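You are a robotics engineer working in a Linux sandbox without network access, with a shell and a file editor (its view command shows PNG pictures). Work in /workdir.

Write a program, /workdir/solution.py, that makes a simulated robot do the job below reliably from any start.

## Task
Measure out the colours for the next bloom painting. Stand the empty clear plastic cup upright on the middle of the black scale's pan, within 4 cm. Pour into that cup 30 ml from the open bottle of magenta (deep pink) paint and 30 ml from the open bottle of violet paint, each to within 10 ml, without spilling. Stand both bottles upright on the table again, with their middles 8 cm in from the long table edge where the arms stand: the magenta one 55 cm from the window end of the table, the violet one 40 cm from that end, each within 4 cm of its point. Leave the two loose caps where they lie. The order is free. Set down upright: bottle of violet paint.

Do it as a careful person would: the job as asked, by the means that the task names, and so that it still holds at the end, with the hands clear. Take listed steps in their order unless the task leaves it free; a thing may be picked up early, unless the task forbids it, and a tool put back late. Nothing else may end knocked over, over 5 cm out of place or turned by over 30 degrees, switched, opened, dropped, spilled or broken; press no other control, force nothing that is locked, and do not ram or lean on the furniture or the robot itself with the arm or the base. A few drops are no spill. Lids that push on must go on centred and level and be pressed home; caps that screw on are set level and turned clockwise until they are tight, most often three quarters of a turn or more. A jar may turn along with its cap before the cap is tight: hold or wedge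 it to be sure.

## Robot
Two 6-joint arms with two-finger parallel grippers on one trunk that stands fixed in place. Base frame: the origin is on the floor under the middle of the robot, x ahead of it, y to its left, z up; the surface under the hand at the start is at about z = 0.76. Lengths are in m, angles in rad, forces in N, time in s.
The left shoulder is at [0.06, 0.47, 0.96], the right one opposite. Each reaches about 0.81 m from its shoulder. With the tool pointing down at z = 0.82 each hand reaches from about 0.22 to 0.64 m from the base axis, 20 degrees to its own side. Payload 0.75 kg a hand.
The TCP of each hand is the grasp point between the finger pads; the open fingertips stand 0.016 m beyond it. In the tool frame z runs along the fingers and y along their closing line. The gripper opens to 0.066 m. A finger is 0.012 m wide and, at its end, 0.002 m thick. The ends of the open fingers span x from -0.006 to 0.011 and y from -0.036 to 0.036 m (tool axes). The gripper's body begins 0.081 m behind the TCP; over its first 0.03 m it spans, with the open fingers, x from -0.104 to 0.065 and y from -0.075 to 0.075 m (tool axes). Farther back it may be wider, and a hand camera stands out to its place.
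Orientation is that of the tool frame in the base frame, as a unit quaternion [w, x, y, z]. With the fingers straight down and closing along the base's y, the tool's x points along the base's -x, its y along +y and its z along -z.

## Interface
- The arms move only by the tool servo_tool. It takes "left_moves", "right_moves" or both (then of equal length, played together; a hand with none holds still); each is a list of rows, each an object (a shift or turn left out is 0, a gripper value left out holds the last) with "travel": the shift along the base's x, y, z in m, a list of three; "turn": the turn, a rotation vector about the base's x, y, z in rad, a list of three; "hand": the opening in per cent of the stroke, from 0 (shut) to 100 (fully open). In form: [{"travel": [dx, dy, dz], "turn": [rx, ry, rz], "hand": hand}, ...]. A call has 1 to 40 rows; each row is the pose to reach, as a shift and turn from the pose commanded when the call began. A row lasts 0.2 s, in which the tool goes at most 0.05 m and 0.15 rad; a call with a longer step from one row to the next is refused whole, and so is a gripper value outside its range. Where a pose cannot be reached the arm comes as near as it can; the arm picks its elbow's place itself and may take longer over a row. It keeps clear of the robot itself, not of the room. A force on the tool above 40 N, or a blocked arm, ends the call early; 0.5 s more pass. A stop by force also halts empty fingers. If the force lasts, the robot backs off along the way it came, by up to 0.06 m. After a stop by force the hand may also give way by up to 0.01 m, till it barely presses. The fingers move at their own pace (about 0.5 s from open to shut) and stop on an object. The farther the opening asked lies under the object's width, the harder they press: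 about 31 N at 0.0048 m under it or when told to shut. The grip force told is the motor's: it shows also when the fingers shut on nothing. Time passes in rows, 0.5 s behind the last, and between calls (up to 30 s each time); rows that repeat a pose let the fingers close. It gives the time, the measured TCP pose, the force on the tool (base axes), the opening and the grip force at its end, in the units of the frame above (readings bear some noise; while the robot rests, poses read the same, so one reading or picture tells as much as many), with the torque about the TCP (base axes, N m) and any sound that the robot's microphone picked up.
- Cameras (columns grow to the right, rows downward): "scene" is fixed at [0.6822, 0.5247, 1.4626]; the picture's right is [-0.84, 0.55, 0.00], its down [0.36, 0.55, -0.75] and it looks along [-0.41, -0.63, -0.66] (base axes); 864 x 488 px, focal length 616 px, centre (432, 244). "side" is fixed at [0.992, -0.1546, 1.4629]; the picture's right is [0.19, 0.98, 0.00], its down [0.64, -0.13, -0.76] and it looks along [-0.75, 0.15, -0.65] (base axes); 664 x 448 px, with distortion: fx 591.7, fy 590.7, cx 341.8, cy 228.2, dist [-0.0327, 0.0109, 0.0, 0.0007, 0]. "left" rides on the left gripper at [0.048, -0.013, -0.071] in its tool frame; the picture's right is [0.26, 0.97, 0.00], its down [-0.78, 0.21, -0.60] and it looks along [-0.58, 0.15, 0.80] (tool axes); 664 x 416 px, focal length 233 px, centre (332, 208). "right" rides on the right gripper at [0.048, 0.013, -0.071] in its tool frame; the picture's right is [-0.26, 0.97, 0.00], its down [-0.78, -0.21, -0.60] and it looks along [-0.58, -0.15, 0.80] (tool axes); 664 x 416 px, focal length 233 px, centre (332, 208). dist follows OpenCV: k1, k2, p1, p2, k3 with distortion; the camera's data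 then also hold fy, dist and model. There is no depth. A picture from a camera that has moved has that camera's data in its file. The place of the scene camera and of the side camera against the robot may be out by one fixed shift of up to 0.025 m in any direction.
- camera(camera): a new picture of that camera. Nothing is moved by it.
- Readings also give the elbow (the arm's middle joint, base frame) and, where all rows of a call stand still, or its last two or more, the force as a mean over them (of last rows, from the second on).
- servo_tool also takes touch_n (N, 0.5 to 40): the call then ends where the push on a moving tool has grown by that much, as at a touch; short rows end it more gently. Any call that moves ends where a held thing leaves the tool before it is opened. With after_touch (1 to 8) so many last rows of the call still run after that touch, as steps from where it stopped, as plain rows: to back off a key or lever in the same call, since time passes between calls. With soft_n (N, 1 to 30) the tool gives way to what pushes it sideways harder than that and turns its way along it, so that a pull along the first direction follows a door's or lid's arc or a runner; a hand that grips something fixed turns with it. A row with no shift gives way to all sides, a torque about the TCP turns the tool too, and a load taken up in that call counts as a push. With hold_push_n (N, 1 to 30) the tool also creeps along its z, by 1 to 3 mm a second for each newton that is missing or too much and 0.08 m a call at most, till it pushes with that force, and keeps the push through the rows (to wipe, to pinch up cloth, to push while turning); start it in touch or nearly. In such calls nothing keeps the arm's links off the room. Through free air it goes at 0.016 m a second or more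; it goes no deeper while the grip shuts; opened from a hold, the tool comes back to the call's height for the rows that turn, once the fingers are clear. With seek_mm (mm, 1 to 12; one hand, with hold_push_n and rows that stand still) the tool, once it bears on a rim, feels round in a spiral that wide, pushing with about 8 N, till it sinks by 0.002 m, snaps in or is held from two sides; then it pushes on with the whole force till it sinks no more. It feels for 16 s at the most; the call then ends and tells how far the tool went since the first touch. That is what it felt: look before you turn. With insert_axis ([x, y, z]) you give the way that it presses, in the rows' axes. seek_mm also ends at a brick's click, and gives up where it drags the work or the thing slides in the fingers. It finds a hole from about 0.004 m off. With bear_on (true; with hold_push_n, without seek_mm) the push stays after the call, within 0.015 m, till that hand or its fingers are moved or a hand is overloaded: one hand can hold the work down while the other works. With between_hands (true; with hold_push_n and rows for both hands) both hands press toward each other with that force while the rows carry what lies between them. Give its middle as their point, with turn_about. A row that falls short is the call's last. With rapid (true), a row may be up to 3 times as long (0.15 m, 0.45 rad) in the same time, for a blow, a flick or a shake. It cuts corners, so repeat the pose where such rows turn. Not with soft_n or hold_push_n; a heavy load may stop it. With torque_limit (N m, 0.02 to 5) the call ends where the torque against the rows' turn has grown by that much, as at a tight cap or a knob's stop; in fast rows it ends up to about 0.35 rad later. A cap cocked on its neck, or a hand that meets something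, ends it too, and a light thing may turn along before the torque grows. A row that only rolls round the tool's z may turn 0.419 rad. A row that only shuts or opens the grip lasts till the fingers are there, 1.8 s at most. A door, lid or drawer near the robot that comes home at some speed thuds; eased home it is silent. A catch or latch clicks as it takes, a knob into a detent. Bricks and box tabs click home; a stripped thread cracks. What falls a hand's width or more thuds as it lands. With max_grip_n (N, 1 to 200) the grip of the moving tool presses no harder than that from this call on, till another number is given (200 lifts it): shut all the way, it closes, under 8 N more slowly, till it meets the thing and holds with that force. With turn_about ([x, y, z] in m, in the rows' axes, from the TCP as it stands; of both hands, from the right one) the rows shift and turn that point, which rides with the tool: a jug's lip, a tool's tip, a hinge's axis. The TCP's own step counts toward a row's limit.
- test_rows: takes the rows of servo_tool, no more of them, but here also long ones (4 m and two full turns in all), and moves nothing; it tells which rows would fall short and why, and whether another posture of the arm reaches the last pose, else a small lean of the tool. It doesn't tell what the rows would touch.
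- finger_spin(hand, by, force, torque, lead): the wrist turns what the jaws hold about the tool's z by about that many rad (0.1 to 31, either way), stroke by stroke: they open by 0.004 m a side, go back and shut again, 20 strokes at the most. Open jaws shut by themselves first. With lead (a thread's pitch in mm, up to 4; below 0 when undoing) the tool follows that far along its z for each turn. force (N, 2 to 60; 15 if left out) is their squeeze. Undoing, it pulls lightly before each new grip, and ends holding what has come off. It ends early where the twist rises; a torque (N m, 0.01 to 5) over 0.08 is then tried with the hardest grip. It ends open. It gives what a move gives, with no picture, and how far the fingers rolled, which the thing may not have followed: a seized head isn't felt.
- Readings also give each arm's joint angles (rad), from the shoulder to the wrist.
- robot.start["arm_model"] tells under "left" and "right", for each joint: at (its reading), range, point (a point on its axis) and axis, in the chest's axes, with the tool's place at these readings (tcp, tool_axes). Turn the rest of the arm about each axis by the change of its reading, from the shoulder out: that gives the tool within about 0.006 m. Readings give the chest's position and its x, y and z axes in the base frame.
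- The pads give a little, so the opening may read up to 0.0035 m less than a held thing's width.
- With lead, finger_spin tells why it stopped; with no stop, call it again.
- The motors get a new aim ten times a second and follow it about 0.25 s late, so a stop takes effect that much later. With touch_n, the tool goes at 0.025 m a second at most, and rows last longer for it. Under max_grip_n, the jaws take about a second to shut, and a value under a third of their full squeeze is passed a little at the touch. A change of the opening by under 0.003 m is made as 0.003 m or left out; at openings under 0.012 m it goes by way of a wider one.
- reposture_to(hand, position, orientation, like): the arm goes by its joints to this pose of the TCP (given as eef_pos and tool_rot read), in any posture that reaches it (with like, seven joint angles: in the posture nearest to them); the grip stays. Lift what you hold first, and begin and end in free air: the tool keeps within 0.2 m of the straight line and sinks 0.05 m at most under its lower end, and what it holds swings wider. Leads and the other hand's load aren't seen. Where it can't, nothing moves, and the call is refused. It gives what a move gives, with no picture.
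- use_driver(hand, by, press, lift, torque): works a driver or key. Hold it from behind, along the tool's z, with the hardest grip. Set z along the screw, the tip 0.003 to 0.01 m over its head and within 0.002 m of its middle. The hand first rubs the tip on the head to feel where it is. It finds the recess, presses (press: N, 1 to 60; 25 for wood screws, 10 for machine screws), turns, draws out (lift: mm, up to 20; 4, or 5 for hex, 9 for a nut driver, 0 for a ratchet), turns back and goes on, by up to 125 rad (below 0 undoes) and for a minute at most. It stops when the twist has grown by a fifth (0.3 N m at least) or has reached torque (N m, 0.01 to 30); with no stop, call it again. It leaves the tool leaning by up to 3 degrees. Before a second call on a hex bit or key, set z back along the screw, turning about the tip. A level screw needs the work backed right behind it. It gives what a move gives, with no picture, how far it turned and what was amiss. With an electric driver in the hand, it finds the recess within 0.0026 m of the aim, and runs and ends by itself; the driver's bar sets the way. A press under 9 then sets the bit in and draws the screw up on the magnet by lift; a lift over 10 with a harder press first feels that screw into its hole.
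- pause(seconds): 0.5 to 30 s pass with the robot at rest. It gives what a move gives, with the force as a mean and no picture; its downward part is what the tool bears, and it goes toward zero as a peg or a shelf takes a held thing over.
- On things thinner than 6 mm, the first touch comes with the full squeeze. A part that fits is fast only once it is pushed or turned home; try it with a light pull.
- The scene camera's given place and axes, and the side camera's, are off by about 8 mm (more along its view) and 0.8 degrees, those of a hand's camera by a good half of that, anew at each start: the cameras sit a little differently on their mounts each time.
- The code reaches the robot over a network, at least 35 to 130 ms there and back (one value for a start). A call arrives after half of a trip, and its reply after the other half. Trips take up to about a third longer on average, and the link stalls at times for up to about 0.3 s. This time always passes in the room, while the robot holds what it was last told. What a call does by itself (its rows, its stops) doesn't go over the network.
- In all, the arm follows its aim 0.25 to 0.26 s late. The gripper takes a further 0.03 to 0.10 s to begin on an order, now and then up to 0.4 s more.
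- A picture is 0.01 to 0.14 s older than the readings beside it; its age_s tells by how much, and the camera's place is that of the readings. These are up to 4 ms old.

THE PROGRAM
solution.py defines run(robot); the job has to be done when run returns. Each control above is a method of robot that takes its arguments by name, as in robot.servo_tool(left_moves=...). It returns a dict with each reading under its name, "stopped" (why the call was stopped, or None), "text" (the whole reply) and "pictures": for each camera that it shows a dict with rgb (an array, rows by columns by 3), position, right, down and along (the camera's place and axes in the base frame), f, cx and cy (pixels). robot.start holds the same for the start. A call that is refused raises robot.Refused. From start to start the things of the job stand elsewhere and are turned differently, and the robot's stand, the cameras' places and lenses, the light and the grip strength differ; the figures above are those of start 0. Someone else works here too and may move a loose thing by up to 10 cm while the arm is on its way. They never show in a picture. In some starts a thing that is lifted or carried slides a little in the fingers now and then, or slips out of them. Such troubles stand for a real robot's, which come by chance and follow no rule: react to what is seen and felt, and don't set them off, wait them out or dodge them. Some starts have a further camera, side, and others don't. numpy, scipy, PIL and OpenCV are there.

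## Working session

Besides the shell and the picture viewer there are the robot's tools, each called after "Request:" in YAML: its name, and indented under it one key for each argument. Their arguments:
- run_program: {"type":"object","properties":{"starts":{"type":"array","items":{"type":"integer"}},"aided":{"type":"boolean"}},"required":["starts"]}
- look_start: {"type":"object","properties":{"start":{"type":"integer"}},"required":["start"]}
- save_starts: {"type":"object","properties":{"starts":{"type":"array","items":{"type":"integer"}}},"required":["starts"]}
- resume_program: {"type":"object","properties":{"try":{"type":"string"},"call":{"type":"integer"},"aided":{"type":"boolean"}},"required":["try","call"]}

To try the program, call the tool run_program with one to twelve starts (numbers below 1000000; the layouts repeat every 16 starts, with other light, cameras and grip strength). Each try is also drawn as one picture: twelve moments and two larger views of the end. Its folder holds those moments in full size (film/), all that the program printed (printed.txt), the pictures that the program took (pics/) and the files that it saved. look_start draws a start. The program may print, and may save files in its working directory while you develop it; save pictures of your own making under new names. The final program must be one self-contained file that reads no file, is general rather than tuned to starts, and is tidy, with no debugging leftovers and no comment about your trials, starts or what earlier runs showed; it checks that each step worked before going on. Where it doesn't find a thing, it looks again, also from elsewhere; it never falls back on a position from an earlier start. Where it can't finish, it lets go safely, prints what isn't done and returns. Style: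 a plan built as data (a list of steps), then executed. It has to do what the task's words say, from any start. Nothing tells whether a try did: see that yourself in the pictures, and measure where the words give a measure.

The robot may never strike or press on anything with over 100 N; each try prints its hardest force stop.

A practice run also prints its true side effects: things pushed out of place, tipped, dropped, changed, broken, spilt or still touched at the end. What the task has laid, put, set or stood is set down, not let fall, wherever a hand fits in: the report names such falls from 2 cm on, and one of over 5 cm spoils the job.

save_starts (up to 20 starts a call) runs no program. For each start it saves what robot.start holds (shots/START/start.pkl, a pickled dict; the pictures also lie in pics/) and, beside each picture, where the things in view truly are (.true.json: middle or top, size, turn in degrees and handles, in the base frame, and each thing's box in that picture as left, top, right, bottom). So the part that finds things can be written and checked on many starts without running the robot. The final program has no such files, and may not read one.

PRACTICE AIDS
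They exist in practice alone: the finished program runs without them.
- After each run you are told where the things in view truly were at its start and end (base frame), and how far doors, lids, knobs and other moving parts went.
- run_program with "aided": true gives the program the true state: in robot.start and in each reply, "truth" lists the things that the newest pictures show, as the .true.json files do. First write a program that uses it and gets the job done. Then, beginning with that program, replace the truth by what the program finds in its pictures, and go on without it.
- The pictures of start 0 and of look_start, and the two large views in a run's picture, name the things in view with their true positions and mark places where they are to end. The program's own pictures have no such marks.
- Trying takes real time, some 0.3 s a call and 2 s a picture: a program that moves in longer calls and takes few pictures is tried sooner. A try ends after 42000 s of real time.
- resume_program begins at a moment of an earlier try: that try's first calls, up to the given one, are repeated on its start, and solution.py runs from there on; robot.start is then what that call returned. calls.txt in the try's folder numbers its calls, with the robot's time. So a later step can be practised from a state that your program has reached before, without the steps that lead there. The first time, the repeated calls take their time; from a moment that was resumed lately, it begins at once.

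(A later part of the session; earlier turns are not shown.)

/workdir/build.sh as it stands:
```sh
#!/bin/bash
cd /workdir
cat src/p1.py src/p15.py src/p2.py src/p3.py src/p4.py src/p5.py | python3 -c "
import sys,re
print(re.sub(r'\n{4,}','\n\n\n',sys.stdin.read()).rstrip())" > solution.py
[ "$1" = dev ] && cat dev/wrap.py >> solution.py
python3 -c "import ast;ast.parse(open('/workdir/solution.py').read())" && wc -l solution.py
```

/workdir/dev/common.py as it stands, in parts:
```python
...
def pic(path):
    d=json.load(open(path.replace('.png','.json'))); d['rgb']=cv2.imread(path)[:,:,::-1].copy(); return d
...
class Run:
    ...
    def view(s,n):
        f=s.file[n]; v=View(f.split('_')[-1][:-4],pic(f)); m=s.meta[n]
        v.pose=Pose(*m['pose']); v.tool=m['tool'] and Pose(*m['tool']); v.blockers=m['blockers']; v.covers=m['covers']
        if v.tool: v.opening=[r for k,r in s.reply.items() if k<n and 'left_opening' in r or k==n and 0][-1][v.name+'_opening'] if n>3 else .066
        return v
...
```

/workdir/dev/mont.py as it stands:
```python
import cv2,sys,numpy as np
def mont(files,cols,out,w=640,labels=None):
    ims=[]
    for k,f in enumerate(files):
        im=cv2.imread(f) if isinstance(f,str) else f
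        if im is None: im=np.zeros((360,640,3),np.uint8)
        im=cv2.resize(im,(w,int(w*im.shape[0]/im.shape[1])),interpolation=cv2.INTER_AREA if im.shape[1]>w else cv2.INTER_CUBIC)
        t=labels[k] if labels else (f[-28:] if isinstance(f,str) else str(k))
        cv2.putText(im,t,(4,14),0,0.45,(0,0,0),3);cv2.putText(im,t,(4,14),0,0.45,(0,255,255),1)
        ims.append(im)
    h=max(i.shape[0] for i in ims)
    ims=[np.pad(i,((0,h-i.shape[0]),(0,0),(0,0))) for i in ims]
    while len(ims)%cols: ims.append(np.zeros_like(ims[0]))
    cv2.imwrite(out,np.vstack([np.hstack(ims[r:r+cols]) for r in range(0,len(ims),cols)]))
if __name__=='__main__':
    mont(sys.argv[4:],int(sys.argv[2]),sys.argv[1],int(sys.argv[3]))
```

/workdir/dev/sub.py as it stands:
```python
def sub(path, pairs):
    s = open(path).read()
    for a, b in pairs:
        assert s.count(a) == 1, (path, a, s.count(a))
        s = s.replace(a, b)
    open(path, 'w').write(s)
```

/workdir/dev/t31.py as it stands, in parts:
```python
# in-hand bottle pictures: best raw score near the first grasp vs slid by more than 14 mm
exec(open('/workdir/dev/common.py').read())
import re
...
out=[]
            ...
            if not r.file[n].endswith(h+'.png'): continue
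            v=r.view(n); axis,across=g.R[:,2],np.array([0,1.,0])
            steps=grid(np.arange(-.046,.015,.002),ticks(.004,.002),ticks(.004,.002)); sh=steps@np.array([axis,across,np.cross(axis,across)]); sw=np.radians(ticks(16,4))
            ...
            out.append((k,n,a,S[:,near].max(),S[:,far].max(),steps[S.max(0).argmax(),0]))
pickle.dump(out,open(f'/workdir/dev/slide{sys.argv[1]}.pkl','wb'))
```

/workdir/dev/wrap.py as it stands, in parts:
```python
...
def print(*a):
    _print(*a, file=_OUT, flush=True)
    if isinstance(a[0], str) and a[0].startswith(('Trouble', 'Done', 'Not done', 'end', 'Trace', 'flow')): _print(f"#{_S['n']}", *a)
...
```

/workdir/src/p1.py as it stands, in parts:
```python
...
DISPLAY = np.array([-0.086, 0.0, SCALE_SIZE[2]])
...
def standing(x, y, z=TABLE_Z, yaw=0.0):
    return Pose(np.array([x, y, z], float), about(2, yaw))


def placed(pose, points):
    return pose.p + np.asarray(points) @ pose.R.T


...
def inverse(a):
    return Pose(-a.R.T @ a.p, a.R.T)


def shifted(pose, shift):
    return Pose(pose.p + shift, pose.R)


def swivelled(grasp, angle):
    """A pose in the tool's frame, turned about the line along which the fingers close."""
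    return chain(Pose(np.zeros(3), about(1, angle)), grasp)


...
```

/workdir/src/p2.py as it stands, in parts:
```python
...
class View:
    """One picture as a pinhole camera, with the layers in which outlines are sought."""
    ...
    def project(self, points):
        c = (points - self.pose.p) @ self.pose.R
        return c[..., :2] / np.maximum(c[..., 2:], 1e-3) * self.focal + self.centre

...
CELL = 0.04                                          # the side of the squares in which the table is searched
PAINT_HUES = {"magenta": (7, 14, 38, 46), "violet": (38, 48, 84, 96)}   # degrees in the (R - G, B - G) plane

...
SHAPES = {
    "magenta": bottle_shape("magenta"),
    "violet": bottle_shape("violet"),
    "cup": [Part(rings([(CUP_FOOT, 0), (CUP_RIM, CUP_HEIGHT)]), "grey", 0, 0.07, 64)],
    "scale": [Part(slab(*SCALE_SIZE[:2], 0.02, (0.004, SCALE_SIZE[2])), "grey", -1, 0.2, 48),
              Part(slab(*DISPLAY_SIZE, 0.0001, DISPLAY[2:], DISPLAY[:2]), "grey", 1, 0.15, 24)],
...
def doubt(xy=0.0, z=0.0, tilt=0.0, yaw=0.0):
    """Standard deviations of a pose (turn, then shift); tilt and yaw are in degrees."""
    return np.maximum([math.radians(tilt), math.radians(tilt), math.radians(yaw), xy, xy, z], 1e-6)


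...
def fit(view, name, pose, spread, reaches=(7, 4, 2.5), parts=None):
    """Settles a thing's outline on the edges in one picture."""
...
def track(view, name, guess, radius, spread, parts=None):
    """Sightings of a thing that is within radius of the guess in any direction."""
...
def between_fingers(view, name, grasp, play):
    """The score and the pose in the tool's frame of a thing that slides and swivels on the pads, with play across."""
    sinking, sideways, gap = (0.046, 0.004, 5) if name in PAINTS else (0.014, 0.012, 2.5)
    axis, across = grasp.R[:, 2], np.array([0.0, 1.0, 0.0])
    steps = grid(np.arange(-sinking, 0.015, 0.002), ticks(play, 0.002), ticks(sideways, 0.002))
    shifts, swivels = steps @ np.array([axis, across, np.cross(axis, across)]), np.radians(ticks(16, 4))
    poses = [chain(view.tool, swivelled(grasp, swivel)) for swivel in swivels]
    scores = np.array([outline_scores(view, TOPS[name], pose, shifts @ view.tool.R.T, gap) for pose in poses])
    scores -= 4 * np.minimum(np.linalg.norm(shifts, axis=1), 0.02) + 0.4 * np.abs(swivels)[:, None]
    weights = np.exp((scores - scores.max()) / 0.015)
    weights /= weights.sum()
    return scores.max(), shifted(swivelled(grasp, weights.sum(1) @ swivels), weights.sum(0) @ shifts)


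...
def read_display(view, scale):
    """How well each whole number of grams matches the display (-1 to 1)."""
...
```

```bash
cd /workdir; export OMP_NUM_THREADS=1 OPENBLAS_NUM_THREADS=1
python3 - <<'E'
import sys; sys.path.insert(0,'/workdir/dev')
from sub import sub
sub('/workdir/src/p2.py',[
('''(0.046, 0.004, 5) if name''','''(0.058, 0.004, 5) if name'''),
('''    scores -= 4 * np.minimum(np.linalg.norm(shifts, axis=1), 0.02) + 0.4 * np.abs(swivels)[:, None]
    weights = np.exp((scores - scores.max()) / 0.015)
    weights /= weights.sum()
    return scores.max(), shifted(swivelled(grasp, weights.sum(1) @ swivels), weights.sum(0) @ shifts)
''','''    merits = scores - np.interp(np.linalg.norm(shifts, axis=1), *SLIDE_COSTS) - 0.4 * np.abs(swivels)[:, None]
    weights = np.exp((merits - merits.max()) / 0.015)
    weights /= weights.sum()
    return scores.flat[merits.argmax()], shifted(swivelled(grasp, weights.sum(1) @ swivels), weights.sum(0) @ shifts)
'''),
('''PAINT_HUES = {''','''SLIDE_COSTS = (0, 0.012, 0.02), (0, 0.05, 0.14)      # a slide, and the gain in score that tells it from mere glare
PAINT_HUES = {'''),
])
s=open('/workdir/dev/t31.py').read()
a=s.index("            v=r.view(n); axis"); b=s.index("pickle.dump")
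s=s[:a]+"            sc,p=between_fingers(r.view(n),a,g,0.004); out.append((k,n,a,sc,inverse(g).p[2],inverse(p).p[2]))\n"+s[b:]
open('/workdir/dev/t32.py','w').write(s)
E
(timeout 570 python3 dev/t32.py 0 & timeout 570 python3 dev/t32.py 1; wait)
python3 - <<'E'
import pickle,numpy as np
o=sum((pickle.load(open(f'/workdir/dev/slide{k}.pkl','rb')) for k in (0,1)),[]); print(len(o),np.percentile([x[3] for x in o],[0,1,5,25,50]).round(2))
print('; '.join(f'{x[0]}#{x[1]} {x[3]:.2f} {x[4]*1e3:.0f}->{x[5]*1e3:.0f}' for x in sorted(o,key=lambda x:-x[5]) if x[5]>0.082))
E
```

```text
797 [0.16 0.28 0.35 0.45 0.54]
25:125#76 0.58 69->124; 25:125#85 0.59 69->124; 25:125#90 0.58 69->124; 21:111#277 0.41 66->112; 15:13#161 0.72 70->112; 21:111#290 0.40 66->112; 15:13#166 0.71 70->111; 21:111#285 0.39 66->111; 12:4#195 0.59 68->108; 15:13#80 0.62 70->105; 15:13#75 0.62 70->103; 18:13#23 0.65 70->103; 18:13#16 0.64 70->103; 12:4#282 0.57 68->102; 15:13#73 0.59 70->102; 15:13#65 0.61 70->101; 18:13#6 0.61 70->101; 12:4#287 0.55 68->100; 12:4#292 0.57 68->99; 12:4#200 0.67 68->98; 12:4#185 0.54 68->98; 12:4#193 0.49 68->97; 21:102#308 0.55 67->89; 25:129#192 0.73 70->85; 25:129#197 0.59 70->82
```

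```bash
cd /workdir; ./build.sh; awk 'length>120' solution.py; grep -c "DEV ONLY" solution.py; md5sum solution.py
```

```text
1547 solution.py
0
2e9f37d51e1f0183391c551f26ddbb48  solution.py
```

Request:
run_program:
  starts: [214]

```text
start 214: the program ran to its end; ended at 237 s after 320 calls; force stops 0; side effects: none; picture: runs/026_start214/film.png
truly, at the start (base frame, m): mixing cup middle [0.411, 0.298, 0.796], turned -91.0 degrees; paint scale pan top [0.428, 0.101, 0.778], turned -90.0 degrees; bottle of magenta paint middle [0.302, 0.279, 0.834], turned -96.0 degrees; front of the table top [0.39, -0.17, 0.76], turned -90.0 degrees; bottle of violet paint middle [0.468, -0.217, 0.834], turned -86.0 degrees; paint scale tare button middle [0.324, 0.046, 0.779], slid to -0.0 (shut 0.0, open 0.002); paint scale middle [0.41, 0.101, 0.769], turned -90.0 degrees; lid middle [0.35, 0.4, 0.769], turned -90.0 degrees; lid middle [0.35, -0.35, 0.769], turned -90.0 degrees; spirit level middle [0.535, -0.279, 0.786], turned -90.0 degrees
truly, at the end (base frame, m): mixing cup middle [0.421, 0.112, 0.814], turned -122.0 degrees; paint scale pan top [0.428, 0.101, 0.778], turned -90.0 degrees; bottle of magenta paint middle [0.333, -0.096, 0.834], turned -108.0 degrees; front of the table top [0.39, -0.17, 0.76], turned -90.0 degrees; bottle of violet paint middle [0.333, -0.237, 0.834], turned -63.0 degrees; paint scale tare button middle [0.324, 0.046, 0.779], slid to -0.0 (shut 0.0, open 0.002); lid middle [0.35, -0.35, 0.769], turned -90.0 degrees; paint scale middle [0.41, 0.101, 0.769], turned -90.0 degrees; lid middle [0.35, 0.4, 0.769], turned -90.0 degrees; spirit level middle [0.535, -0.279, 0.786], turned -90.0 degrees
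truly, parts that move: paint scale tare button slides from 0 (shut) to 2 (open) mm: -0 at the start, -0 to -0 on the way, -0 at the end; paint tray turns from 0 (shut) to 360 (open) degrees: 0 at the start, 0 to 0 on the way, 0 at the end; medium pump slides from 0 (shut) to 13 (open) mm: -0 at the start, -0 to -0 on the way, -0 at the end; blower switch slides from 0 (shut) to 14 (open) mm: 0 at the start, 0 to 0 on the way, 0 at the end; dial turns from 0 (shut) to 355 (open) degrees: 0 at the start, 0 to 0 on the way, 0 at the end
Done: 35 g of violet, 34 g of magenta in the cup.
```

Request:
run_program:
  starts: [208,209,210,211,212,213,215,218,220,221,222,223]

```text
start 208: the program ran to its end; ended at 238 s after 378 calls; force stops 0; side effects: none; picture: runs/027_start208/film.png
truly, at the start (base frame, m): mixing cup middle [0.525, 0.169, 0.796], turned 78.0 degrees; paint scale pan top [0.37, 0.07, 0.778], turned -90.0 degrees; bottle of magenta paint middle [0.292, 0.25, 0.834], turned -90.0 degrees; front of the table top [0.39, -0.17, 0.76], turned -90.0 degrees; bottle of violet paint middle [0.381, -0.213, 0.834], turned -14.0 degrees; paint scale middle [0.352, 0.07, 0.769], turned -90.0 degrees; paint scale tare button middle [0.266, 0.015, 0.779], slid to -0.0 (shut 0.0, open 0.002); lid middle [0.35, 0.4, 0.769], turned -90.0 degrees; lid middle [0.35, -0.35, 0.769], turned -90.0 degrees; spirit level middle [0.477, -0.31, 0.786], turned -90.0 degrees
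truly, at the end (base frame, m): mixing cup middle [0.369, 0.068, 0.814], turned 59.0 degrees; paint scale pan top [0.37, 0.07, 0.778], turned -90.0 degrees; bottle of magenta paint middle [0.335, -0.096, 0.834], turned -51.0 degrees; front of the table top [0.39, -0.17, 0.76], turned -90.0 degrees; bottle of violet paint middle [0.336, -0.241, 0.834], turned 0.0 degrees; paint scale middle [0.352, 0.07, 0.769], turned -90.0 degrees; lid middle [0.35, -0.35, 0.769], turned -90.0 degrees; paint scale tare button middle [0.266, 0.015, 0.779], slid to -0.0 (shut 0.0, open 0.002); lid middle [0.35, 0.4, 0.769], turned -90.0 degrees; spirit level middle [0.477, -0.31, 0.786], turned -90.0 degrees
truly, parts that move: paint scale tare button slides from 0 (shut) to 2 (open) mm: -0 at the start, -0 to -0 on the way, -0 at the end; dial turns from 0 (shut) to 355 (open) degrees: 0 at the start, 0 to 0 on the way, 0 at the end; medium pump slides from 0 (shut) to 13 (open) mm: -0 at the start, -0 to -0 on the way, -0 at the end; blower switch slides from 0 (shut) to 14 (open) mm: 0 at the start, 0 to 0 on the way, 0 at the end
Done: 33 g of violet, 34 g of magenta in the cup.

start 209: the program ran to its end; ended at 247 s after 386 calls; force stops 0; side effects: none; picture: runs/027_start209/film.png
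truly, at the start (base frame, m): mixing cup middle [0.371, 0.276, 0.796], turned -84.0 degrees; paint scale pan top [0.428, 0.109, 0.778], turned -90.0 degrees; bottle of magenta paint middle [0.42, 0.384, 0.834], turned -99.0 degrees; front of the table top [0.39, -0.17, 0.76], turned -90.0 degrees; bottle of violet paint middle [0.446, -0.071, 0.834], turned -151.0 degrees; paint scale tare button middle [0.324, 0.054, 0.779], slid to -0.0 (shut 0.0, open 0.002); lid middle [0.35, 0.4, 0.769], turned -90.0 degrees; paint scale middle [0.41, 0.109, 0.769], turned -90.0 degrees; spirit level middle [0.535, -0.271, 0.786], turned -90.0 degrees; lid middle [0.35, -0.35, 0.769], turned -90.0 degrees; sponge middle [0.66, -0.21, 0.776]
truly, at the end (base frame, m): mixing cup middle [0.427, 0.107, 0.814], turned -83.0 degrees; paint scale pan top [0.428, 0.109, 0.778], turned -90.0 degrees; bottle of magenta paint middle [0.34, -0.079, 0.834], turned -130.0 degrees; front of the table top [0.39, -0.17, 0.76], turned -90.0 degrees; bottle of violet paint middle [0.336, -0.226, 0.834], turned -130.0 degrees; paint scale tare button middle [0.324, 0.054, 0.779], slid to -0.0 (shut 0.0, open 0.002); lid middle [0.35, -0.35, 0.769], turned -90.0 degrees; paint scale middle [0.41, 0.109, 0.769], turned -90.0 degrees; lid middle [0.35, 0.4, 0.769], turned -90.0 degrees; spirit level middle [0.535, -0.271, 0.786], turned -90.0 degrees
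truly, parts that move: paint scale tare button slides from 0 (shut) to 2 (open) mm: -0 at the start, -0 to -0 on the way, -0 at the end; dial turns from 0 (shut) to 355 (open) degrees: 0 at the start, 0 to 0 on the way, 0 at the end; blower switch slides from 0 (shut) to 14 (open) mm: 0 at the start, 0 to 0 on the way, 0 at the end; paint tray turns from 0 (shut) to 360 (open) degrees: 0 at the start, 0 to 0 on the way, 0 at the end; medium pump slides from 0 (shut) to 13 (open) mm: -0 at the start, -0 to -0 on the way, -0 at the end
Done: 34 g of violet, 33 g of magenta in the cup.

start 210: the program ran to its end; ended at 230 s after 384 calls; force stops 0; side effects: none; picture: runs/027_start210/film.png
truly, at the start (base frame, m): mixing cup middle [0.438, 0.222, 0.796], turned -170.0 degrees; paint scale pan top [0.407, 0.07, 0.778], turned -90.0 degrees; bottle of magenta paint middle [0.263, 0.259, 0.834], turned 25.0 degrees; front of the table top [0.34, -0.17, 0.76], turned -90.0 degrees; bottle of violet paint middle [0.432, -0.181, 0.834], turned -27.0 degrees; paint scale tare button middle [0.303, 0.015, 0.779], slid to -0.0 (shut 0.0, open 0.002); paint scale middle [0.389, 0.07, 0.769], turned -90.0 degrees; lid middle [0.3, 0.4, 0.769], turned -90.0 degrees; lid middle [0.3, -0.35, 0.769], turned -90.0 degrees; spirit level middle [0.514, -0.31, 0.786], turned -90.0 degrees; sponge middle [0.61, -0.21, 0.776]
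truly, at the end (base frame, m): mixing cup middle [0.405, 0.07, 0.814], turned 179.0 degrees; paint scale pan top [0.407, 0.07, 0.778], turned -90.0 degrees; bottle of magenta paint middle [0.286, -0.093, 0.834], turned 32.0 degrees; front of the table top [0.34, -0.17, 0.76], turned -90.0 degrees; bottle of violet paint middle [0.281, -0.24, 0.834], turned -12.0 degrees; lid middle [0.3, -0.35, 0.769], turned -90.0 degrees; paint scale middle [0.389, 0.07, 0.769], turned -90.0 degrees; paint scale tare button middle [0.303, 0.015, 0.779], slid to -0.0 (shut 0.0, open 0.002); lid middle [0.3, 0.4, 0.769], turned -90.0 degrees; spirit level middle [0.514, -0.31, 0.786], turned -90.0 degrees
truly, parts that move: paint scale tare button slides from 0 (shut) to 2 (open) mm: -0 at the start, -0 to -0 on the way, -0 at the end; dial turns from 0 (shut) to 355 (open) degrees: 0 at the start, 0 to 0 on the way, 0 at the end; blower switch slides from 0 (shut) to 14 (open) mm: 0 at the start, 0 to 0 on the way, 0 at the end; medium pump slides from 0 (shut) to 13 (open) mm: -0 at the start, -0 to -0 on the way, -0 at the end; gas knob of the torch turns from 0 (shut) to 90 (open) degrees: 0 at the start, 0 to 0 on the way, 0 at the end; paint tray turns from 0 (shut) to 360 (open) degrees: 0 at the start, 0 to 0 on the way, 0 at the end; igniter of the torch slides from 0 (shut) to 4 (open) mm: -0 at the start, -0 to -0 on the way, -0 at the end
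Done: 35 g of violet, 34 g of magenta in the cup.

start 211: the program ran to its end; ended at 241 s after 368 calls; force stops 0; side effects: none; picture: runs/027_start211/film.png
truly, at the start (base frame, m): mixing cup middle [0.416, 0.318, 0.796], turned 83.0 degrees; paint scale pan top [0.428, 0.103, 0.778], turned -90.0 degrees; bottle of magenta paint middle [0.296, 0.318, 0.834], turned -73.0 degrees; front of the table top [0.39, -0.17, 0.76], turned -90.0 degrees; bottle of violet paint middle [0.415, -0.127, 0.834], turned 161.0 degrees; lid middle [0.35, 0.4, 0.769], turned -90.0 degrees; paint scale tare button middle [0.324, 0.048, 0.779], slid to -0.0 (shut 0.0, open 0.002); paint scale middle [0.41, 0.103, 0.769], turned -90.0 degrees; spirit level middle [0.535, -0.277, 0.786], turned -90.0 degrees; lid middle [0.35, -0.35, 0.769], turned -90.0 degrees; sponge middle [0.66, -0.21, 0.776]
truly, at the end (base frame, m): mixing cup middle [0.424, 0.113, 0.814], turned 48.0 degrees; paint scale pan top [0.428, 0.103, 0.778], turned -90.0 degrees; bottle of magenta paint middle [0.336, -0.091, 0.834], turned -88.0 degrees; front of the table top [0.39, -0.17, 0.76], turned -90.0 degrees; bottle of violet paint middle [0.334, -0.233, 0.834], turned 109.0 degrees; paint scale tare button middle [0.324, 0.048, 0.779], slid to -0.0 (shut 0.0, open 0.002); lid middle [0.35, -0.35, 0.769], turned -90.0 degrees; paint scale middle [0.41, 0.103, 0.769], turned -90.0 degrees; lid middle [0.35, 0.4, 0.769], turned -90.0 degrees; spirit level middle [0.535, -0.277, 0.786], turned -90.0 degrees
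truly, parts that move: paint scale tare button slides from 0 (shut) to 2 (open) mm: -0 at the start, -0 to -0 on the way, -0 at the end; paint tray turns from 0 (shut) to 360 (open) degrees: 0 at the start, 0 to 0 on the way, 0 at the end; dial turns from 0 (shut) to 355 (open) degrees: 0 at the start, 0 to 0 on the way, 0 at the end; medium pump slides from 0 (shut) to 13 (open) mm: -0 at the start, -0 to -0 on the way, -0 at the end; blower switch slides from 0 (shut) to 14 (open) mm: 0 at the start, 0 to 0 on the way, 0 at the end
Done: 34 g of violet, 34 g of magenta in the cup.

start 212: the program ran to its end; ended at 647 s after 1019 calls; force stops 0; side effects: none; picture: runs/027_start212/film.png
truly, at the start (base frame, m): mixing cup middle [0.438, 0.212, 0.796], turned 96.0 degrees; paint scale pan top [0.333, 0.07, 0.778], turned -90.0 degrees; bottle of magenta paint middle [0.352, 0.333, 0.834], turned -67.0 degrees; front of the table top [0.34, -0.17, 0.76], turned -90.0 degrees; bottle of violet paint middle [0.367, -0.23, 0.834], turned 59.0 degrees; paint scale middle [0.315, 0.07, 0.769], turned -90.0 degrees; paint scale tare button middle [0.229, 0.015, 0.779], slid to -0.0 (shut 0.0, open 0.002); spirit level middle [0.44, -0.31, 0.786], turned -90.0 degrees; lid middle [0.3, 0.4, 0.769], turned -90.0 degrees; lid middle [0.3, -0.35, 0.769], turned -90.0 degrees; sponge middle [0.61, -0.21, 0.776]
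truly, at the end (base frame, m): mixing cup middle [0.341, 0.068, 0.814], turned 76.0 degrees; paint scale pan top [0.333, 0.07, 0.778], turned -90.0 degrees; bottle of magenta paint middle [0.278, -0.086, 0.834], turned -101.0 degrees; front of the table top [0.34, -0.17, 0.76], turned -90.0 degrees; bottle of violet paint middle [0.28, -0.233, 0.834], turned 65.0 degrees; lid middle [0.3, -0.35, 0.769], turned -90.0 degrees; lid middle [0.3, 0.4, 0.769], turned -90.0 degrees; spirit level middle [0.44, -0.31, 0.786], turned -90.0 degrees; paint scale middle [0.315, 0.07, 0.769], turned -90.0 degrees; flat brush middle [0.59, -0.38, 0.768], turned -90.0 degrees; medium pump middle [0.651, -0.56, 0.939], slid to -0.0 (shut 0.0, open 0.013)
truly, parts that move: paint scale tare button slides from 0 (shut) to 2 (open) mm: -0 at the start, -0 to -0 on the way, -0 at the end; paint tray turns from 0 (shut) to 360 (open) degrees: 0 at the start, 0 to 0 on the way, 0 at the end; medium pump slides from 0 (shut) to 13 (open) mm: -0 at the start, -0 to -0 on the way, -0 at the end; dial turns from 0 (shut) to 355 (open) degrees: 0 at the start, 0 to 0 on the way, 0 at the end; blower switch slides from 0 (shut) to 14 (open) mm: 0 at the start, 0 to 0 on the way, 0 at the end; gas knob of the torch turns from 0 (shut) to 90 (open) degrees: 0 at the start, 0 to 0 on the way, 0 at the end; igniter of the torch slides from 0 (shut) to 4 (open) mm: -0 at the start, -0 to -0 on the way, -0 at the end; spray cleaner trigger turns from 0 (shut) to 20 (open) degrees: -0 at the start, -0 to -0 on the way, -0 at the end
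Trouble: only 0 g of magenta came out.
Trouble: only 0 g of magenta came out.
Trouble: only 0 g of magenta came out.
Trouble: only 0 g of magenta came out.
Done: 35 g of violet, 35 g of magenta in the cup.

start 213: the program ran to its end; ended at 262 s after 353 calls; force stops 0; side effects: none; picture: runs/027_start213/film.png
truly, at the start (base frame, m): mixing cup middle [0.502, 0.252, 0.796], turned -78.0 degrees; paint scale pan top [0.466, 0.07, 0.778], turned -90.0 degrees; bottle of magenta paint middle [0.285, 0.171, 0.834], turned 112.0 degrees; front of the table top [0.39, -0.17, 0.76], turned -90.0 degrees; bottle of violet paint middle [0.425, -0.163, 0.834], turned 56.0 degrees; paint scale tare button middle [0.362, 0.015, 0.779], slid to -0.0 (shut 0.0, open 0.002); paint scale middle [0.448, 0.07, 0.769], turned -90.0 degrees; lid middle [0.35, 0.4, 0.769], turned -90.0 degrees; lid middle [0.35, -0.35, 0.769], turned -90.0 degrees; spirit level middle [0.573, -0.31, 0.786], turned -90.0 degrees; sponge middle [0.66, -0.21, 0.776]
truly, at the end (base frame, m): mixing cup middle [0.468, 0.069, 0.814], turned -109.0 degrees; paint scale pan top [0.466, 0.07, 0.778], turned -90.0 degrees; bottle of magenta paint middle [0.343, -0.096, 0.834], turned 103.0 degrees; front of the table top [0.39, -0.17, 0.76], turned -90.0 degrees; bottle of violet paint middle [0.335, -0.231, 0.834], turned 70.0 degrees; lid middle [0.35, -0.35, 0.769], turned -90.0 degrees; lid middle [0.35, 0.4, 0.769], turned -90.0 degrees; spirit level middle [0.573, -0.31, 0.786], turned -90.0 degrees; paint scale middle [0.448, 0.07, 0.769], turned -90.0 degrees; paint scale tare button middle [0.362, 0.015, 0.779], slid to -0.0 (shut 0.0, open 0.002)
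truly, parts that move: paint scale tare button slides from 0 (shut) to 2 (open) mm: -0 at the start, -0 to -0 on the way, -0 at the end; paint tray turns from 0 (shut) to 360 (open) degrees: 0 at the start, 0 to 0 on the way, 0 at the end; dial turns from 0 (shut) to 355 (open) degrees: 0 at the start, 0 to 0 on the way, 0 at the end; medium pump slides from 0 (shut) to 13 (open) mm: -0 at the start, -0 to -0 on the way, -0 at the end; blower switch slides from 0 (shut) to 14 (open) mm: 0 at the start, 0 to 0 on the way, 0 at the end; gas knob of the torch turns from 0 (shut) to 90 (open) degrees: 0 at the start, 0 to 0 on the way, 0 at the end; igniter of the torch slides from 0 (shut) to 4 (open) mm: -0 at the start, -0 to -0 on the way, -0 at the end
Trouble: the cup is not where it was.
Done: 34 g of violet, 33 g of magenta in the cup.

start 215: the program ran to its end; ended at 307 s after 459 calls; force stops 0; side effects: none; picture: runs/027_start215/film.png
truly, at the start (base frame, m): mixing cup middle [0.513, 0.265, 0.796], turned -173.0 degrees; paint scale pan top [0.428, 0.127, 0.778], turned -90.0 degrees; bottle of magenta paint middle [0.445, 0.38, 0.834], turned 115.0 degrees; front of the table top [0.39, -0.17, 0.76], turned -90.0 degrees; bottle of violet paint middle [0.413, -0.137, 0.834], turned -178.0 degrees; paint scale tare button middle [0.324, 0.072, 0.779], slid to -0.0 (shut 0.0, open 0.002); paint scale middle [0.41, 0.127, 0.769], turned -90.0 degrees; lid middle [0.35, -0.35, 0.769], turned -90.0 degrees; spirit level middle [0.535, -0.253, 0.786], turned -90.0 degrees; lid middle [0.35, 0.4, 0.769], turned -90.0 degrees
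truly, at the end (base frame, m): mixing cup middle [0.424, 0.128, 0.814], turned 179.0 degrees; paint scale pan top [0.428, 0.127, 0.778], turned -90.0 degrees; bottle of magenta paint middle [0.337, -0.09, 0.834], turned 72.0 degrees; front of the table top [0.39, -0.17, 0.76], turned -90.0 degrees; bottle of violet paint middle [0.34, -0.236, 0.834], turned 73.0 degrees; paint scale tare button middle [0.324, 0.072, 0.779], slid to -0.0 (shut 0.0, open 0.002); paint scale middle [0.41, 0.127, 0.769], turned -90.0 degrees; spirit level middle [0.535, -0.253, 0.786], turned -90.0 degrees; lid middle [0.35, -0.35, 0.769], turned -90.0 degrees; lid middle [0.35, 0.4, 0.769], turned -90.0 degrees
truly, parts that move: paint scale tare button slides from 0 (shut) to 2 (open) mm: -0 at the start, -0 to -0 on the way, -0 at the end; paint tray turns from 0 (shut) to 360 (open) degrees: 0 at the start, 0 to 0 on the way, 0 at the end; medium pump slides from 0 (shut) to 13 (open) mm: -0 at the start, -0 to -0 on the way, -0 at the end; dial turns from 0 (shut) to 355 (open) degrees: 0 at the start, 0 to 0 on the way, 0 at the end
Trouble: the cup is not where it was.
Trouble: the magenta has slid in the fingers.
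Done: 35 g of violet, 35 g of magenta in the cup.

start 218: the program ran to its end; ended at 225 s after 372 calls; force stops 0; side effects: none; picture: runs/027_start218/film.png
truly, at the start (base frame, m): mixing cup middle [0.483, 0.334, 0.796], turned 27.0 degrees; paint scale pan top [0.428, 0.106, 0.778], turned -90.0 degrees; bottle of magenta paint middle [0.292, 0.341, 0.834], turned 175.0 degrees; front of the table top [0.39, -0.17, 0.76], turned -90.0 degrees; bottle of violet paint middle [0.442, -0.101, 0.834], turned 152.0 degrees; paint scale tare button middle [0.324, 0.051, 0.779], slid to -0.0 (shut 0.0, open 0.002); paint scale middle [0.41, 0.106, 0.769], turned -90.0 degrees; lid middle [0.35, 0.4, 0.769], turned -90.0 degrees; lid middle [0.35, -0.35, 0.769], turned -90.0 degrees; spirit level middle [0.535, -0.274, 0.786], turned -90.0 degrees
truly, at the end (base frame, m): mixing cup middle [0.428, 0.125, 0.814], turned -9.0 degrees; paint scale pan top [0.428, 0.106, 0.778], turned -90.0 degrees; bottle of magenta paint middle [0.335, -0.084, 0.834], turned 169.0 degrees; front of the table top [0.39, -0.17, 0.76], turned -90.0 degrees; bottle of violet paint middle [0.335, -0.227, 0.834], turned 101.0 degrees; paint scale tare button middle [0.324, 0.051, 0.779], slid to -0.0 (shut 0.0, open 0.002); lid middle [0.35, -0.35, 0.769], turned -90.0 degrees; paint scale middle [0.41, 0.106, 0.769], turned -90.0 degrees; lid middle [0.35, 0.4, 0.769], turned -90.0 degrees; spirit level middle [0.535, -0.274, 0.786], turned -90.0 degrees
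truly, parts that move: paint scale tare button slides from 0 (shut) to 2 (open) mm: -0 at the start, -0 to -0 on the way, -0 at the end; paint tray turns from 0 (shut) to 360 (open) degrees: 0 at the start, 0 to 0 on the way, 0 at the end; dial turns from 0 (shut) to 355 (open) degrees: 0 at the start, 0 to 0 on the way, 0 at the end; blower switch slides from 0 (shut) to 14 (open) mm: 0 at the start, 0 to 0 on the way, 0 at the end
Done: 34 g of violet, 34 g of magenta in the cup.

start 220: the program ran to its end; ended at 229 s after 393 calls; force stops 0; side effects: none; picture: runs/027_start220/film.png
truly, at the start (base frame, m): mixing cup middle [0.484, 0.293, 0.796], turned 99.0 degrees; paint scale pan top [0.463, 0.07, 0.778], turned -90.0 degrees; bottle of magenta paint middle [0.379, 0.228, 0.834], turned -146.0 degrees; front of the table top [0.39, -0.17, 0.76], turned -90.0 degrees; bottle of violet paint middle [0.443, -0.103, 0.834], turned 66.0 degrees; paint scale tare button middle [0.359, 0.015, 0.779], slid to -0.0 (shut 0.0, open 0.002); paint scale middle [0.445, 0.07, 0.769], turned -90.0 degrees; lid middle [0.35, 0.4, 0.769], turned -90.0 degrees; lid middle [0.35, -0.35, 0.769], turned -90.0 degrees
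truly, at the end (base frame, m): mixing cup middle [0.464, 0.077, 0.814], turned 80.0 degrees; paint scale pan top [0.463, 0.07, 0.778], turned -90.0 degrees; bottle of magenta paint middle [0.333, -0.098, 0.834], turned -161.0 degrees; front of the table top [0.39, -0.17, 0.76], turned -90.0 degrees; bottle of violet paint middle [0.335, -0.239, 0.834], turned 82.0 degrees; lid middle [0.35, -0.35, 0.769], turned -90.0 degrees; lid middle [0.35, 0.4, 0.769], turned -90.0 degrees; paint scale tare button middle [0.359, 0.015, 0.779], slid to -0.0 (shut 0.0, open 0.002); paint scale middle [0.445, 0.07, 0.769], turned -90.0 degrees; spirit level middle [0.57, -0.31, 0.786], turned -90.0 degrees
truly, parts that move: paint scale tare button slides from 0 (shut) to 2 (open) mm: -0 at the start, -0 to -0 on the way, -0 at the end; paint tray turns from 0 (shut) to 360 (open) degrees: 0 at the start, 0 to 0 on the way, 0 at the end; dial turns from 0 (shut) to 355 (open) degrees: 0 at the start, 0 to 0 on the way, 0 at the end; blower switch slides from 0 (shut) to 14 (open) mm: 0 at the start, 0 to 0 on the way, 0 at the end; medium pump slides from 0 (shut) to 13 (open) mm: -0 at the start, -0 to -0 on the way, -0 at the end; gas knob of the torch turns from 0 (shut) to 90 (open) degrees: 0 at the start, 0 to 0 on the way, 0 at the end; igniter of the torch slides from 0 (shut) to 4 (open) mm: -0 at the start, -0 to -0 on the way, -0 at the end
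Done: 35 g of violet, 34 g of magenta in the cup.

start 221: the program ran to its end; ended at 269 s after 368 calls; force stops 0; side effects: none; picture: runs/027_start221/film.png
truly, at the start (base frame, m): mixing cup middle [0.458, 0.366, 0.796], turned -82.0 degrees; paint scale pan top [0.386, 0.07, 0.778], turned -90.0 degrees; bottle of magenta paint middle [0.338, 0.257, 0.834], turned -94.0 degrees; front of the table top [0.39, -0.17, 0.76], turned -90.0 degrees; bottle of violet paint middle [0.384, -0.167, 0.834], turned -37.0 degrees; paint scale tare button middle [0.282, 0.015, 0.779], slid to -0.0 (shut 0.0, open 0.002); paint scale middle [0.368, 0.07, 0.769], turned -90.0 degrees; spirit level middle [0.493, -0.31, 0.786], turned -90.0 degrees; lid middle [0.35, -0.35, 0.769], turned -90.0 degrees; lid middle [0.35, 0.4, 0.769], turned -90.0 degrees; sponge middle [0.66, -0.21, 0.776]
truly, at the end (base frame, m): mixing cup middle [0.384, 0.08, 0.814], turned -121.0 degrees; paint scale pan top [0.386, 0.07, 0.778], turned -90.0 degrees; bottle of magenta paint middle [0.337, -0.088, 0.834], turned 173.0 degrees; front of the table top [0.39, -0.17, 0.76], turned -90.0 degrees; bottle of violet paint middle [0.336, -0.233, 0.834], turned -29.0 degrees; lid middle [0.35, -0.35, 0.769], turned -90.0 degrees; paint scale middle [0.368, 0.07, 0.769], turned -90.0 degrees; lid middle [0.35, 0.4, 0.769], turned -90.0 degrees; paint scale tare button middle [0.282, 0.015, 0.779], slid to -0.0 (shut 0.0, open 0.002); spirit level middle [0.493, -0.31, 0.786], turned -90.0 degrees
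truly, parts that move: paint scale tare button slides from 0 (shut) to 2 (open) mm: -0 at the start, -0 to -0 on the way, -0 at the end; paint tray turns from 0 (shut) to 360 (open) degrees: 0 at the start, 0 to 0 on the way, 0 at the end; dial turns from 0 (shut) to 355 (open) degrees: 0 at the start, 0 to 0 on the way, 0 at the end; medium pump slides from 0 (shut) to 13 (open) mm: -0 at the start, -0 to -0 on the way, -0 at the end; blower switch slides from 0 (shut) to 14 (open) mm: 0 at the start, 0 to 0 on the way, 0 at the end
Done: 34 g of violet, 33 g of magenta in the cup.

start 222: the program ran to its end; ended at 279 s after 419 calls; force stops 0; side effects: none; picture: runs/027_start222/film.png
truly, at the start (base frame, m): mixing cup middle [0.487, 0.401, 0.796], turned -36.0 degrees; paint scale pan top [0.428, 0.103, 0.778], turned -90.0 degrees; bottle of magenta paint middle [0.482, 0.271, 0.834], turned -119.0 degrees; front of the table top [0.39, -0.17, 0.76], turned -90.0 degrees; bottle of violet paint middle [0.397, -0.176, 0.834], turned 68.0 degrees; paint scale tare button middle [0.324, 0.048, 0.779], slid to -0.0 (shut 0.0, open 0.002); paint scale middle [0.41, 0.103, 0.769], turned -90.0 degrees; lid middle [0.35, 0.4, 0.769], turned -90.0 degrees; lid middle [0.35, -0.35, 0.769], turned -90.0 degrees; spirit level middle [0.535, -0.277, 0.786], turned -90.0 degrees
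truly, at the end (base frame, m): mixing cup middle [0.426, 0.112, 0.814], turned -93.0 degrees; paint scale pan top [0.428, 0.103, 0.778], turned -90.0 degrees; bottle of magenta paint middle [0.34, -0.087, 0.834], turned -148.0 degrees; front of the table top [0.39, -0.17, 0.76], turned -90.0 degrees; bottle of violet paint middle [0.329, -0.236, 0.834], turned -46.0 degrees; paint scale tare button middle [0.324, 0.048, 0.779], slid to -0.0 (shut 0.0, open 0.002); paint scale middle [0.41, 0.103, 0.769], turned -90.0 degrees; lid middle [0.35, -0.35, 0.769], turned -90.0 degrees; lid middle [0.35, 0.4, 0.769], turned -90.0 degrees; spirit level middle [0.535, -0.277, 0.786], turned -90.0 degrees
truly, parts that move: paint scale tare button slides from 0 (shut) to 2 (open) mm: -0 at the start, -0 to -0 on the way, -0 at the end; paint tray turns from 0 (shut) to 360 (open) degrees: 0 at the start, 0 to 0 on the way, 0 at the end; dial turns from 0 (shut) to 355 (open) degrees: 0 at the start, 0 to 0 on the way, 0 at the end; medium pump slides from 0 (shut) to 13 (open) mm: -0 at the start, -0 to -0 on the way, -0 at the end
Done: 34 g of violet, 33 g of magenta in the cup.

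start 223: the program ran to its end; ended at 248 s after 428 calls; force stops 0; side effects: none; picture: runs/027_start223/film.png
truly, at the start (base frame, m): mixing cup middle [0.471, 0.309, 0.796], turned 33.0 degrees; paint scale pan top [0.428, 0.038, 0.778], turned -90.0 degrees; bottle of magenta paint middle [0.367, 0.274, 0.834], turned -71.0 degrees; front of the table top [0.39, -0.17, 0.76], turned -90.0 degrees; bottle of violet paint middle [0.366, -0.165, 0.834], turned 174.0 degrees; paint scale tare button middle [0.324, -0.017, 0.779], slid to -0.0 (shut 0.0, open 0.002); paint scale middle [0.41, 0.038, 0.769], turned -90.0 degrees; lid middle [0.35, 0.4, 0.769], turned -90.0 degrees; lid middle [0.35, -0.35, 0.769], turned -90.0 degrees; spirit level middle [0.535, -0.342, 0.786], turned -90.0 degrees; sponge middle [0.66, -0.21, 0.776]
truly, at the end (base frame, m): mixing cup middle [0.435, 0.042, 0.814], turned 7.0 degrees; paint scale pan top [0.428, 0.038, 0.778], turned -90.0 degrees; bottle of magenta paint middle [0.329, -0.101, 0.834], turned -125.0 degrees; front of the table top [0.39, -0.17, 0.76], turned -90.0 degrees; bottle of violet paint middle [0.334, -0.239, 0.834], turned -179.0 degrees; lid middle [0.35, -0.35, 0.769], turned -90.0 degrees; lid middle [0.35, 0.4, 0.769], turned -90.0 degrees; paint scale tare button middle [0.324, -0.017, 0.779], slid to -0.0 (shut 0.0, open 0.002); paint scale middle [0.41, 0.038, 0.769], turned -90.0 degrees; spirit level middle [0.535, -0.342, 0.786], turned -90.0 degrees
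truly, parts that move: paint scale tare button slides from 0 (shut) to 2 (open) mm: -0 at the start, -0 to -0 on the way, -0 at the end; paint tray turns from 0 (shut) to 360 (open) degrees: 0 at the start, 0 to 0 on the way, 0 at the end; dial turns from 0 (shut) to 355 (open) degrees: 0 at the start, 0 to 0 on the way, 0 at the end; medium pump slides from 0 (shut) to 13 (open) mm: -0 at the start, -0 to -0 on the way, -0 at the end; blower switch slides from 0 (shut) to 14 (open) mm: 0 at the start, 0 to 0 on the way, 0 at the end; gas knob of the torch turns from 0 (shut) to 90 (open) degrees: 0 at the start, 0 to 0 on the way, 0 at the end; igniter of the torch slides from 0 (shut) to 4 (open) mm: -0 at the start, -0 to -0 on the way, -0 at the end
Done: 34 g of violet, 34 g of magenta in the cup.
```

```bash
cd /workdir; cp solution.py dev/solution_027.py; ls runs/027_start212 runs/027_start212/film; ls runs/027_start212/pics | wc -l; awk '{print $4}' runs/027_start212/calls.txt | cut -c1 | tr -d '\n' | fold -w 100 | nl -v0 -i100; ls runs/027_start212/pics | sort -n | sed -n '1,20p' | tr '\n' ' '
```

```text
runs/027_start212:
calls.txt
film
film.png
pics
printed.txt
solution.py

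runs/027_start212/film:
00_0s.png
01_74s.png
02_132s.png
03_236s.png
04_292s.png
05_366s.png
06_419s.png
07_505s.png
08_522s.png
09_571s.png
10_617s.png
11_647s.png
1378
     0	ccrsrsccccccccscscscscscsccccsccccsccccsssssssssccccssrscscscscscsccccscsccccscccccccccscscscscscscs
   100	cscscscscscscscscscscsccccccccccccccccccccccccccccccccccsccccccccccccccccccccccccccccscccccccccccccc
   200	cccccccspcccscccssccccsccccssssssssccccsrssrscscscscscsccccscsccccsccccscccccccccscscscscscspccccscs
   300	cscscscscscspccccscscscscscscspcccspscccssccccsccccssssssspsrsccccccccsrscscscscscsccccscsccccsscccc
   400	cccccccscscscscscspccccscscscscscscscspccccscscscscscscscspcccspsssspscccsccccsccccsssssssssrscccccc
   500	ccsrscscscscscsccccscsccccscccccccccscscscscscspccccscscscscspccccscscscscscscspcccsppscccssccccsccc
   600	csssssssssrsccccccccsrscscscscscsccccscsccccsscccccccccscscscscscspccccscscscscscscspccccscscscscscs
   700	cscspcccsppscccssccccsccccsssssssssrsccccccccsrscscscscscsccccscsccccscccccccccscccsccccsccccscccccs
   800	cccsccccccccscccccsccccccccscccccsccccccccscsccccccccccsccccccccsccccsccccccccsccccccccsccsccccccscc
   900	ccccccccccccccccccccccccccccccscccccccccccccccccccccccscccccccccccccccccccccccccccccspcccscccssccccs
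  1000	ccccsssssssssrscccc
000_left.json 000_left.png 000_right.json 000_right.png 000_scene.json 000_scene.png 000_side.json 000_side.png 001_left.json 001_left.png 002_right.json 002_right.png 008_scene.json 008_scene.png 009_side.json 009_side.png 010_left.json 010_left.png 011_right.json 011_right.png 
```

View /workdir/runs/027_start212/film.png

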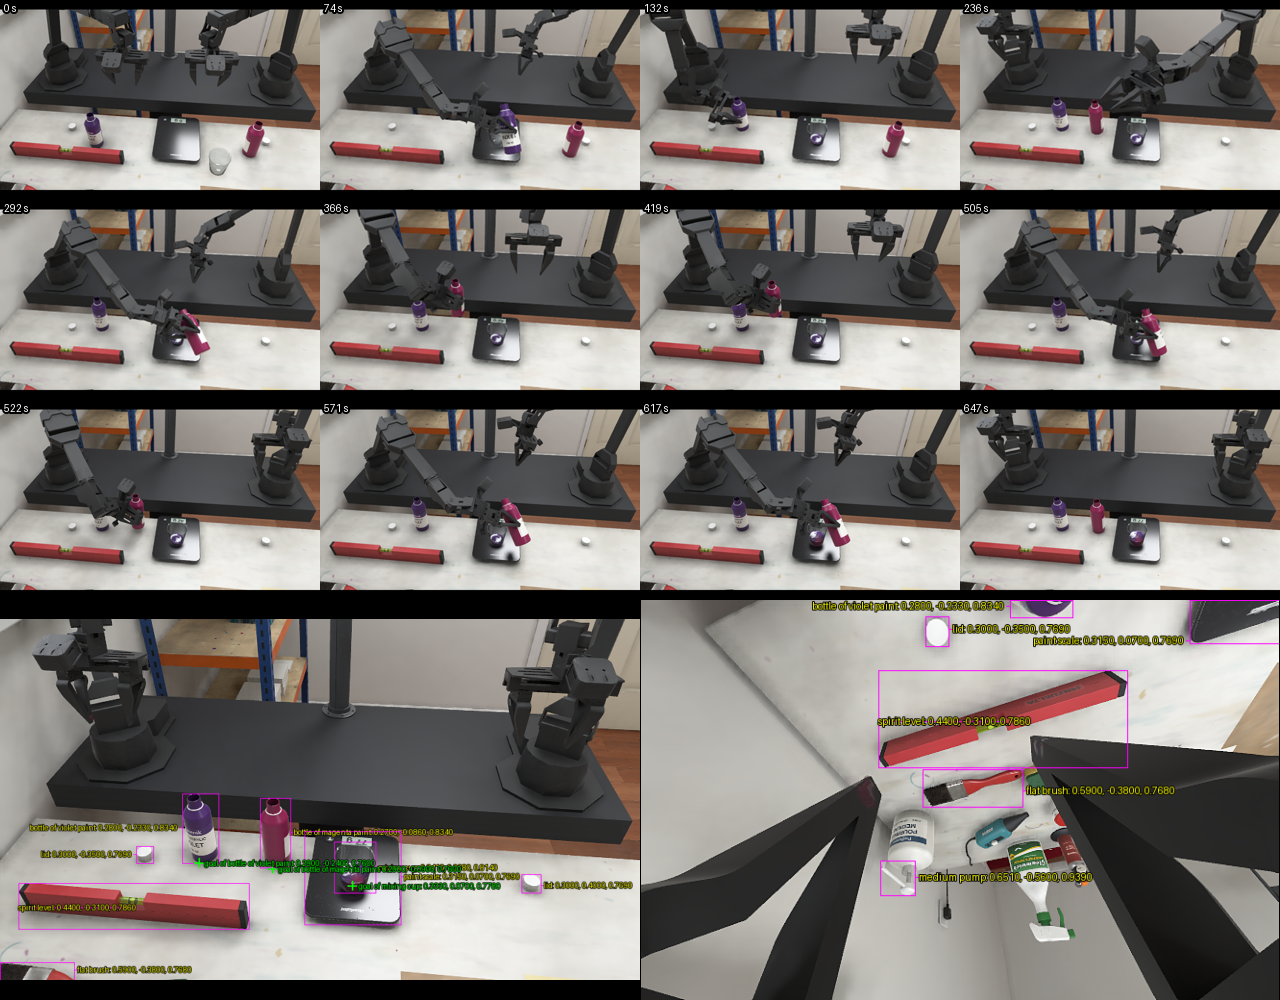

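```bash
cd /workdir; export OMP_NUM_THREADS=1 OPENBLAS_NUM_THREADS=1; sed -n '268,300p' runs/027_start212/calls.txt | tr '\n' ';'; echo; ls runs/027_start212/pics | grep png | sort -n | awk -F_ '$1>=268 && $1<=330' | tr '\n' ' '
```

```text
268 174.6 s camera;269 174.7 s camera;270 174.8 s camera;271 174.9 s camera;272 177.1 s servo_tool;273 177.1 s camera;274 177.3 s camera;275 177.4 s camera;276 177.5 s camera;277 178.4 s camera;278 178.6 s camera;279 178.6 s camera;280 178.7 s camera;281 178.8 s camera;282 179.6 s servo_tool;283 179.7 s camera;284 180.5 s servo_tool;285 180.6 s camera;286 181.4 s servo_tool;287 181.4 s camera;288 182.2 s servo_tool;289 182.3 s camera;290 183.1 s servo_tool;291 183.2 s camera;292 183.9 s servo_tool;293 186.5 s pause;294 186.6 s camera;295 186.7 s camera;296 186.8 s camera;297 186.9 s camera;298 187.7 s servo_tool;299 187.7 s camera;300 188.5 s servo_tool;
268_left.png 270_left.png 272_left.png 275_left.png 276_scene.png 277_side.png 278_right.png 280_left.png 283_left.png 284_scene.png 285_side.png 286_right.png 288_left.png 289_scene.png 290_side.png 291_right.png 293_left.png 294_scene.png 295_side.png 296_right.png 297_right.png 298_right.png 299_right.png 300_right.png 301_right.png 303_right.png 305_right.png 307_right.png 309_right.png 311_right.png 314_right.png 315_right.png 317_right.png 318_right.png 320_right.png 322_right.png 324_right.png 326_right.png 328_right.png 330_right.png 
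```

```bash
cd /workdir; export OMP_NUM_THREADS=1 OPENBLAS_NUM_THREADS=1
cat > dev/t33.py <<'E'
exec(open('/workdir/dev/common.py').read())
D='/workdir/runs/027_start212/pics/'
def V(n):
    f=glob.glob(D+f'{n:03d}_*.png')[0]; return View(f.split('_')[-1][:-4],pic(f))
v=V(297); fr=doubt(0.03,0.015,3,10); best=0
for s in track(v,'scale',standing(0.315,0.07),0.045,fr):
    p=fit(v,'scale',s.pose,fr).pose
    for q in (p,fit(v,'scale',p,doubt(.02,.02,3,3),parts=SHAPES['scale'][1:]).pose):
        m=read_display(v,q); print(round(s.score,2),m.argmax(),m.max().round(3))
        if m.max()>best: best,sc=m.max(),q
ims=[];lab=[]
for n in (298,299,300,301,303,305,307,309,311,314,315,317,318,320,322,324,326,328,330):
    v=V(n); m=read_display(v,sc); o=np.argsort(-m)[:3]; print(n,[(int(k),round(float(m[k]),3)) for k in o])
    c=v.project(placed(sc,DISPLAY)); ims.append(cv2.getRectSubPix(v.rgb[:,:,::-1].copy(),(100,70),tuple(c))); lab.append(f'{n}:{o[0]}')
mont([glob.glob(D+'311_*.png')[0]]+[cv2.resize(i,None,fx=4,fy=4,interpolation=cv2.INTER_CUBIC) for i in ims[3:11]],3,'/workdir/dev/m1.png',500,['311']+lab[3:11])
E
python3 dev/t33.py
```

```text
0.83 42 0.935
0.83 42 0.945
0.83 42 0.935
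0.83 42 0.945
0.59 12 0.818
0.59 42 0.951
298 [(42, 0.951), (47, 0.906), (43, 0.893)]
299 [(42, 0.951), (47, 0.905), (43, 0.894)]
300 [(42, 0.95), (47, 0.906), (43, 0.893)]
301 [(42, 0.95), (47, 0.905), (43, 0.893)]
303 [(42, 0.95), (47, 0.907), (43, 0.893)]
305 [(42, 0.95), (47, 0.907), (43, 0.892)]
307 [(42, 0.95), (47, 0.907), (43, 0.893)]
309 [(42, 0.948), (47, 0.909), (43, 0.892)]
311 [(76, 0.937), (78, 0.912), (75, 0.911)]
314 [(42, 0.957), (47, 0.917), (43, 0.897)]
315 [(42, 0.956), (47, 0.916), (43, 0.896)]
317 [(42, 0.956), (47, 0.916), (43, 0.897)]
318 [(42, 0.957), (47, 0.919), (43, 0.898)]
320 [(42, 0.957), (47, 0.917), (43, 0.899)]
322 [(42, 0.956), (47, 0.916), (43, 0.897)]
324 [(42, 0.956), (47, 0.916), (43, 0.898)]
326 [(42, 0.953), (47, 0.913), (43, 0.895)]
328 [(42, 0.951), (47, 0.911), (43, 0.894)]
330 [(42, 0.952), (47, 0.912), (43, 0.893)]
```

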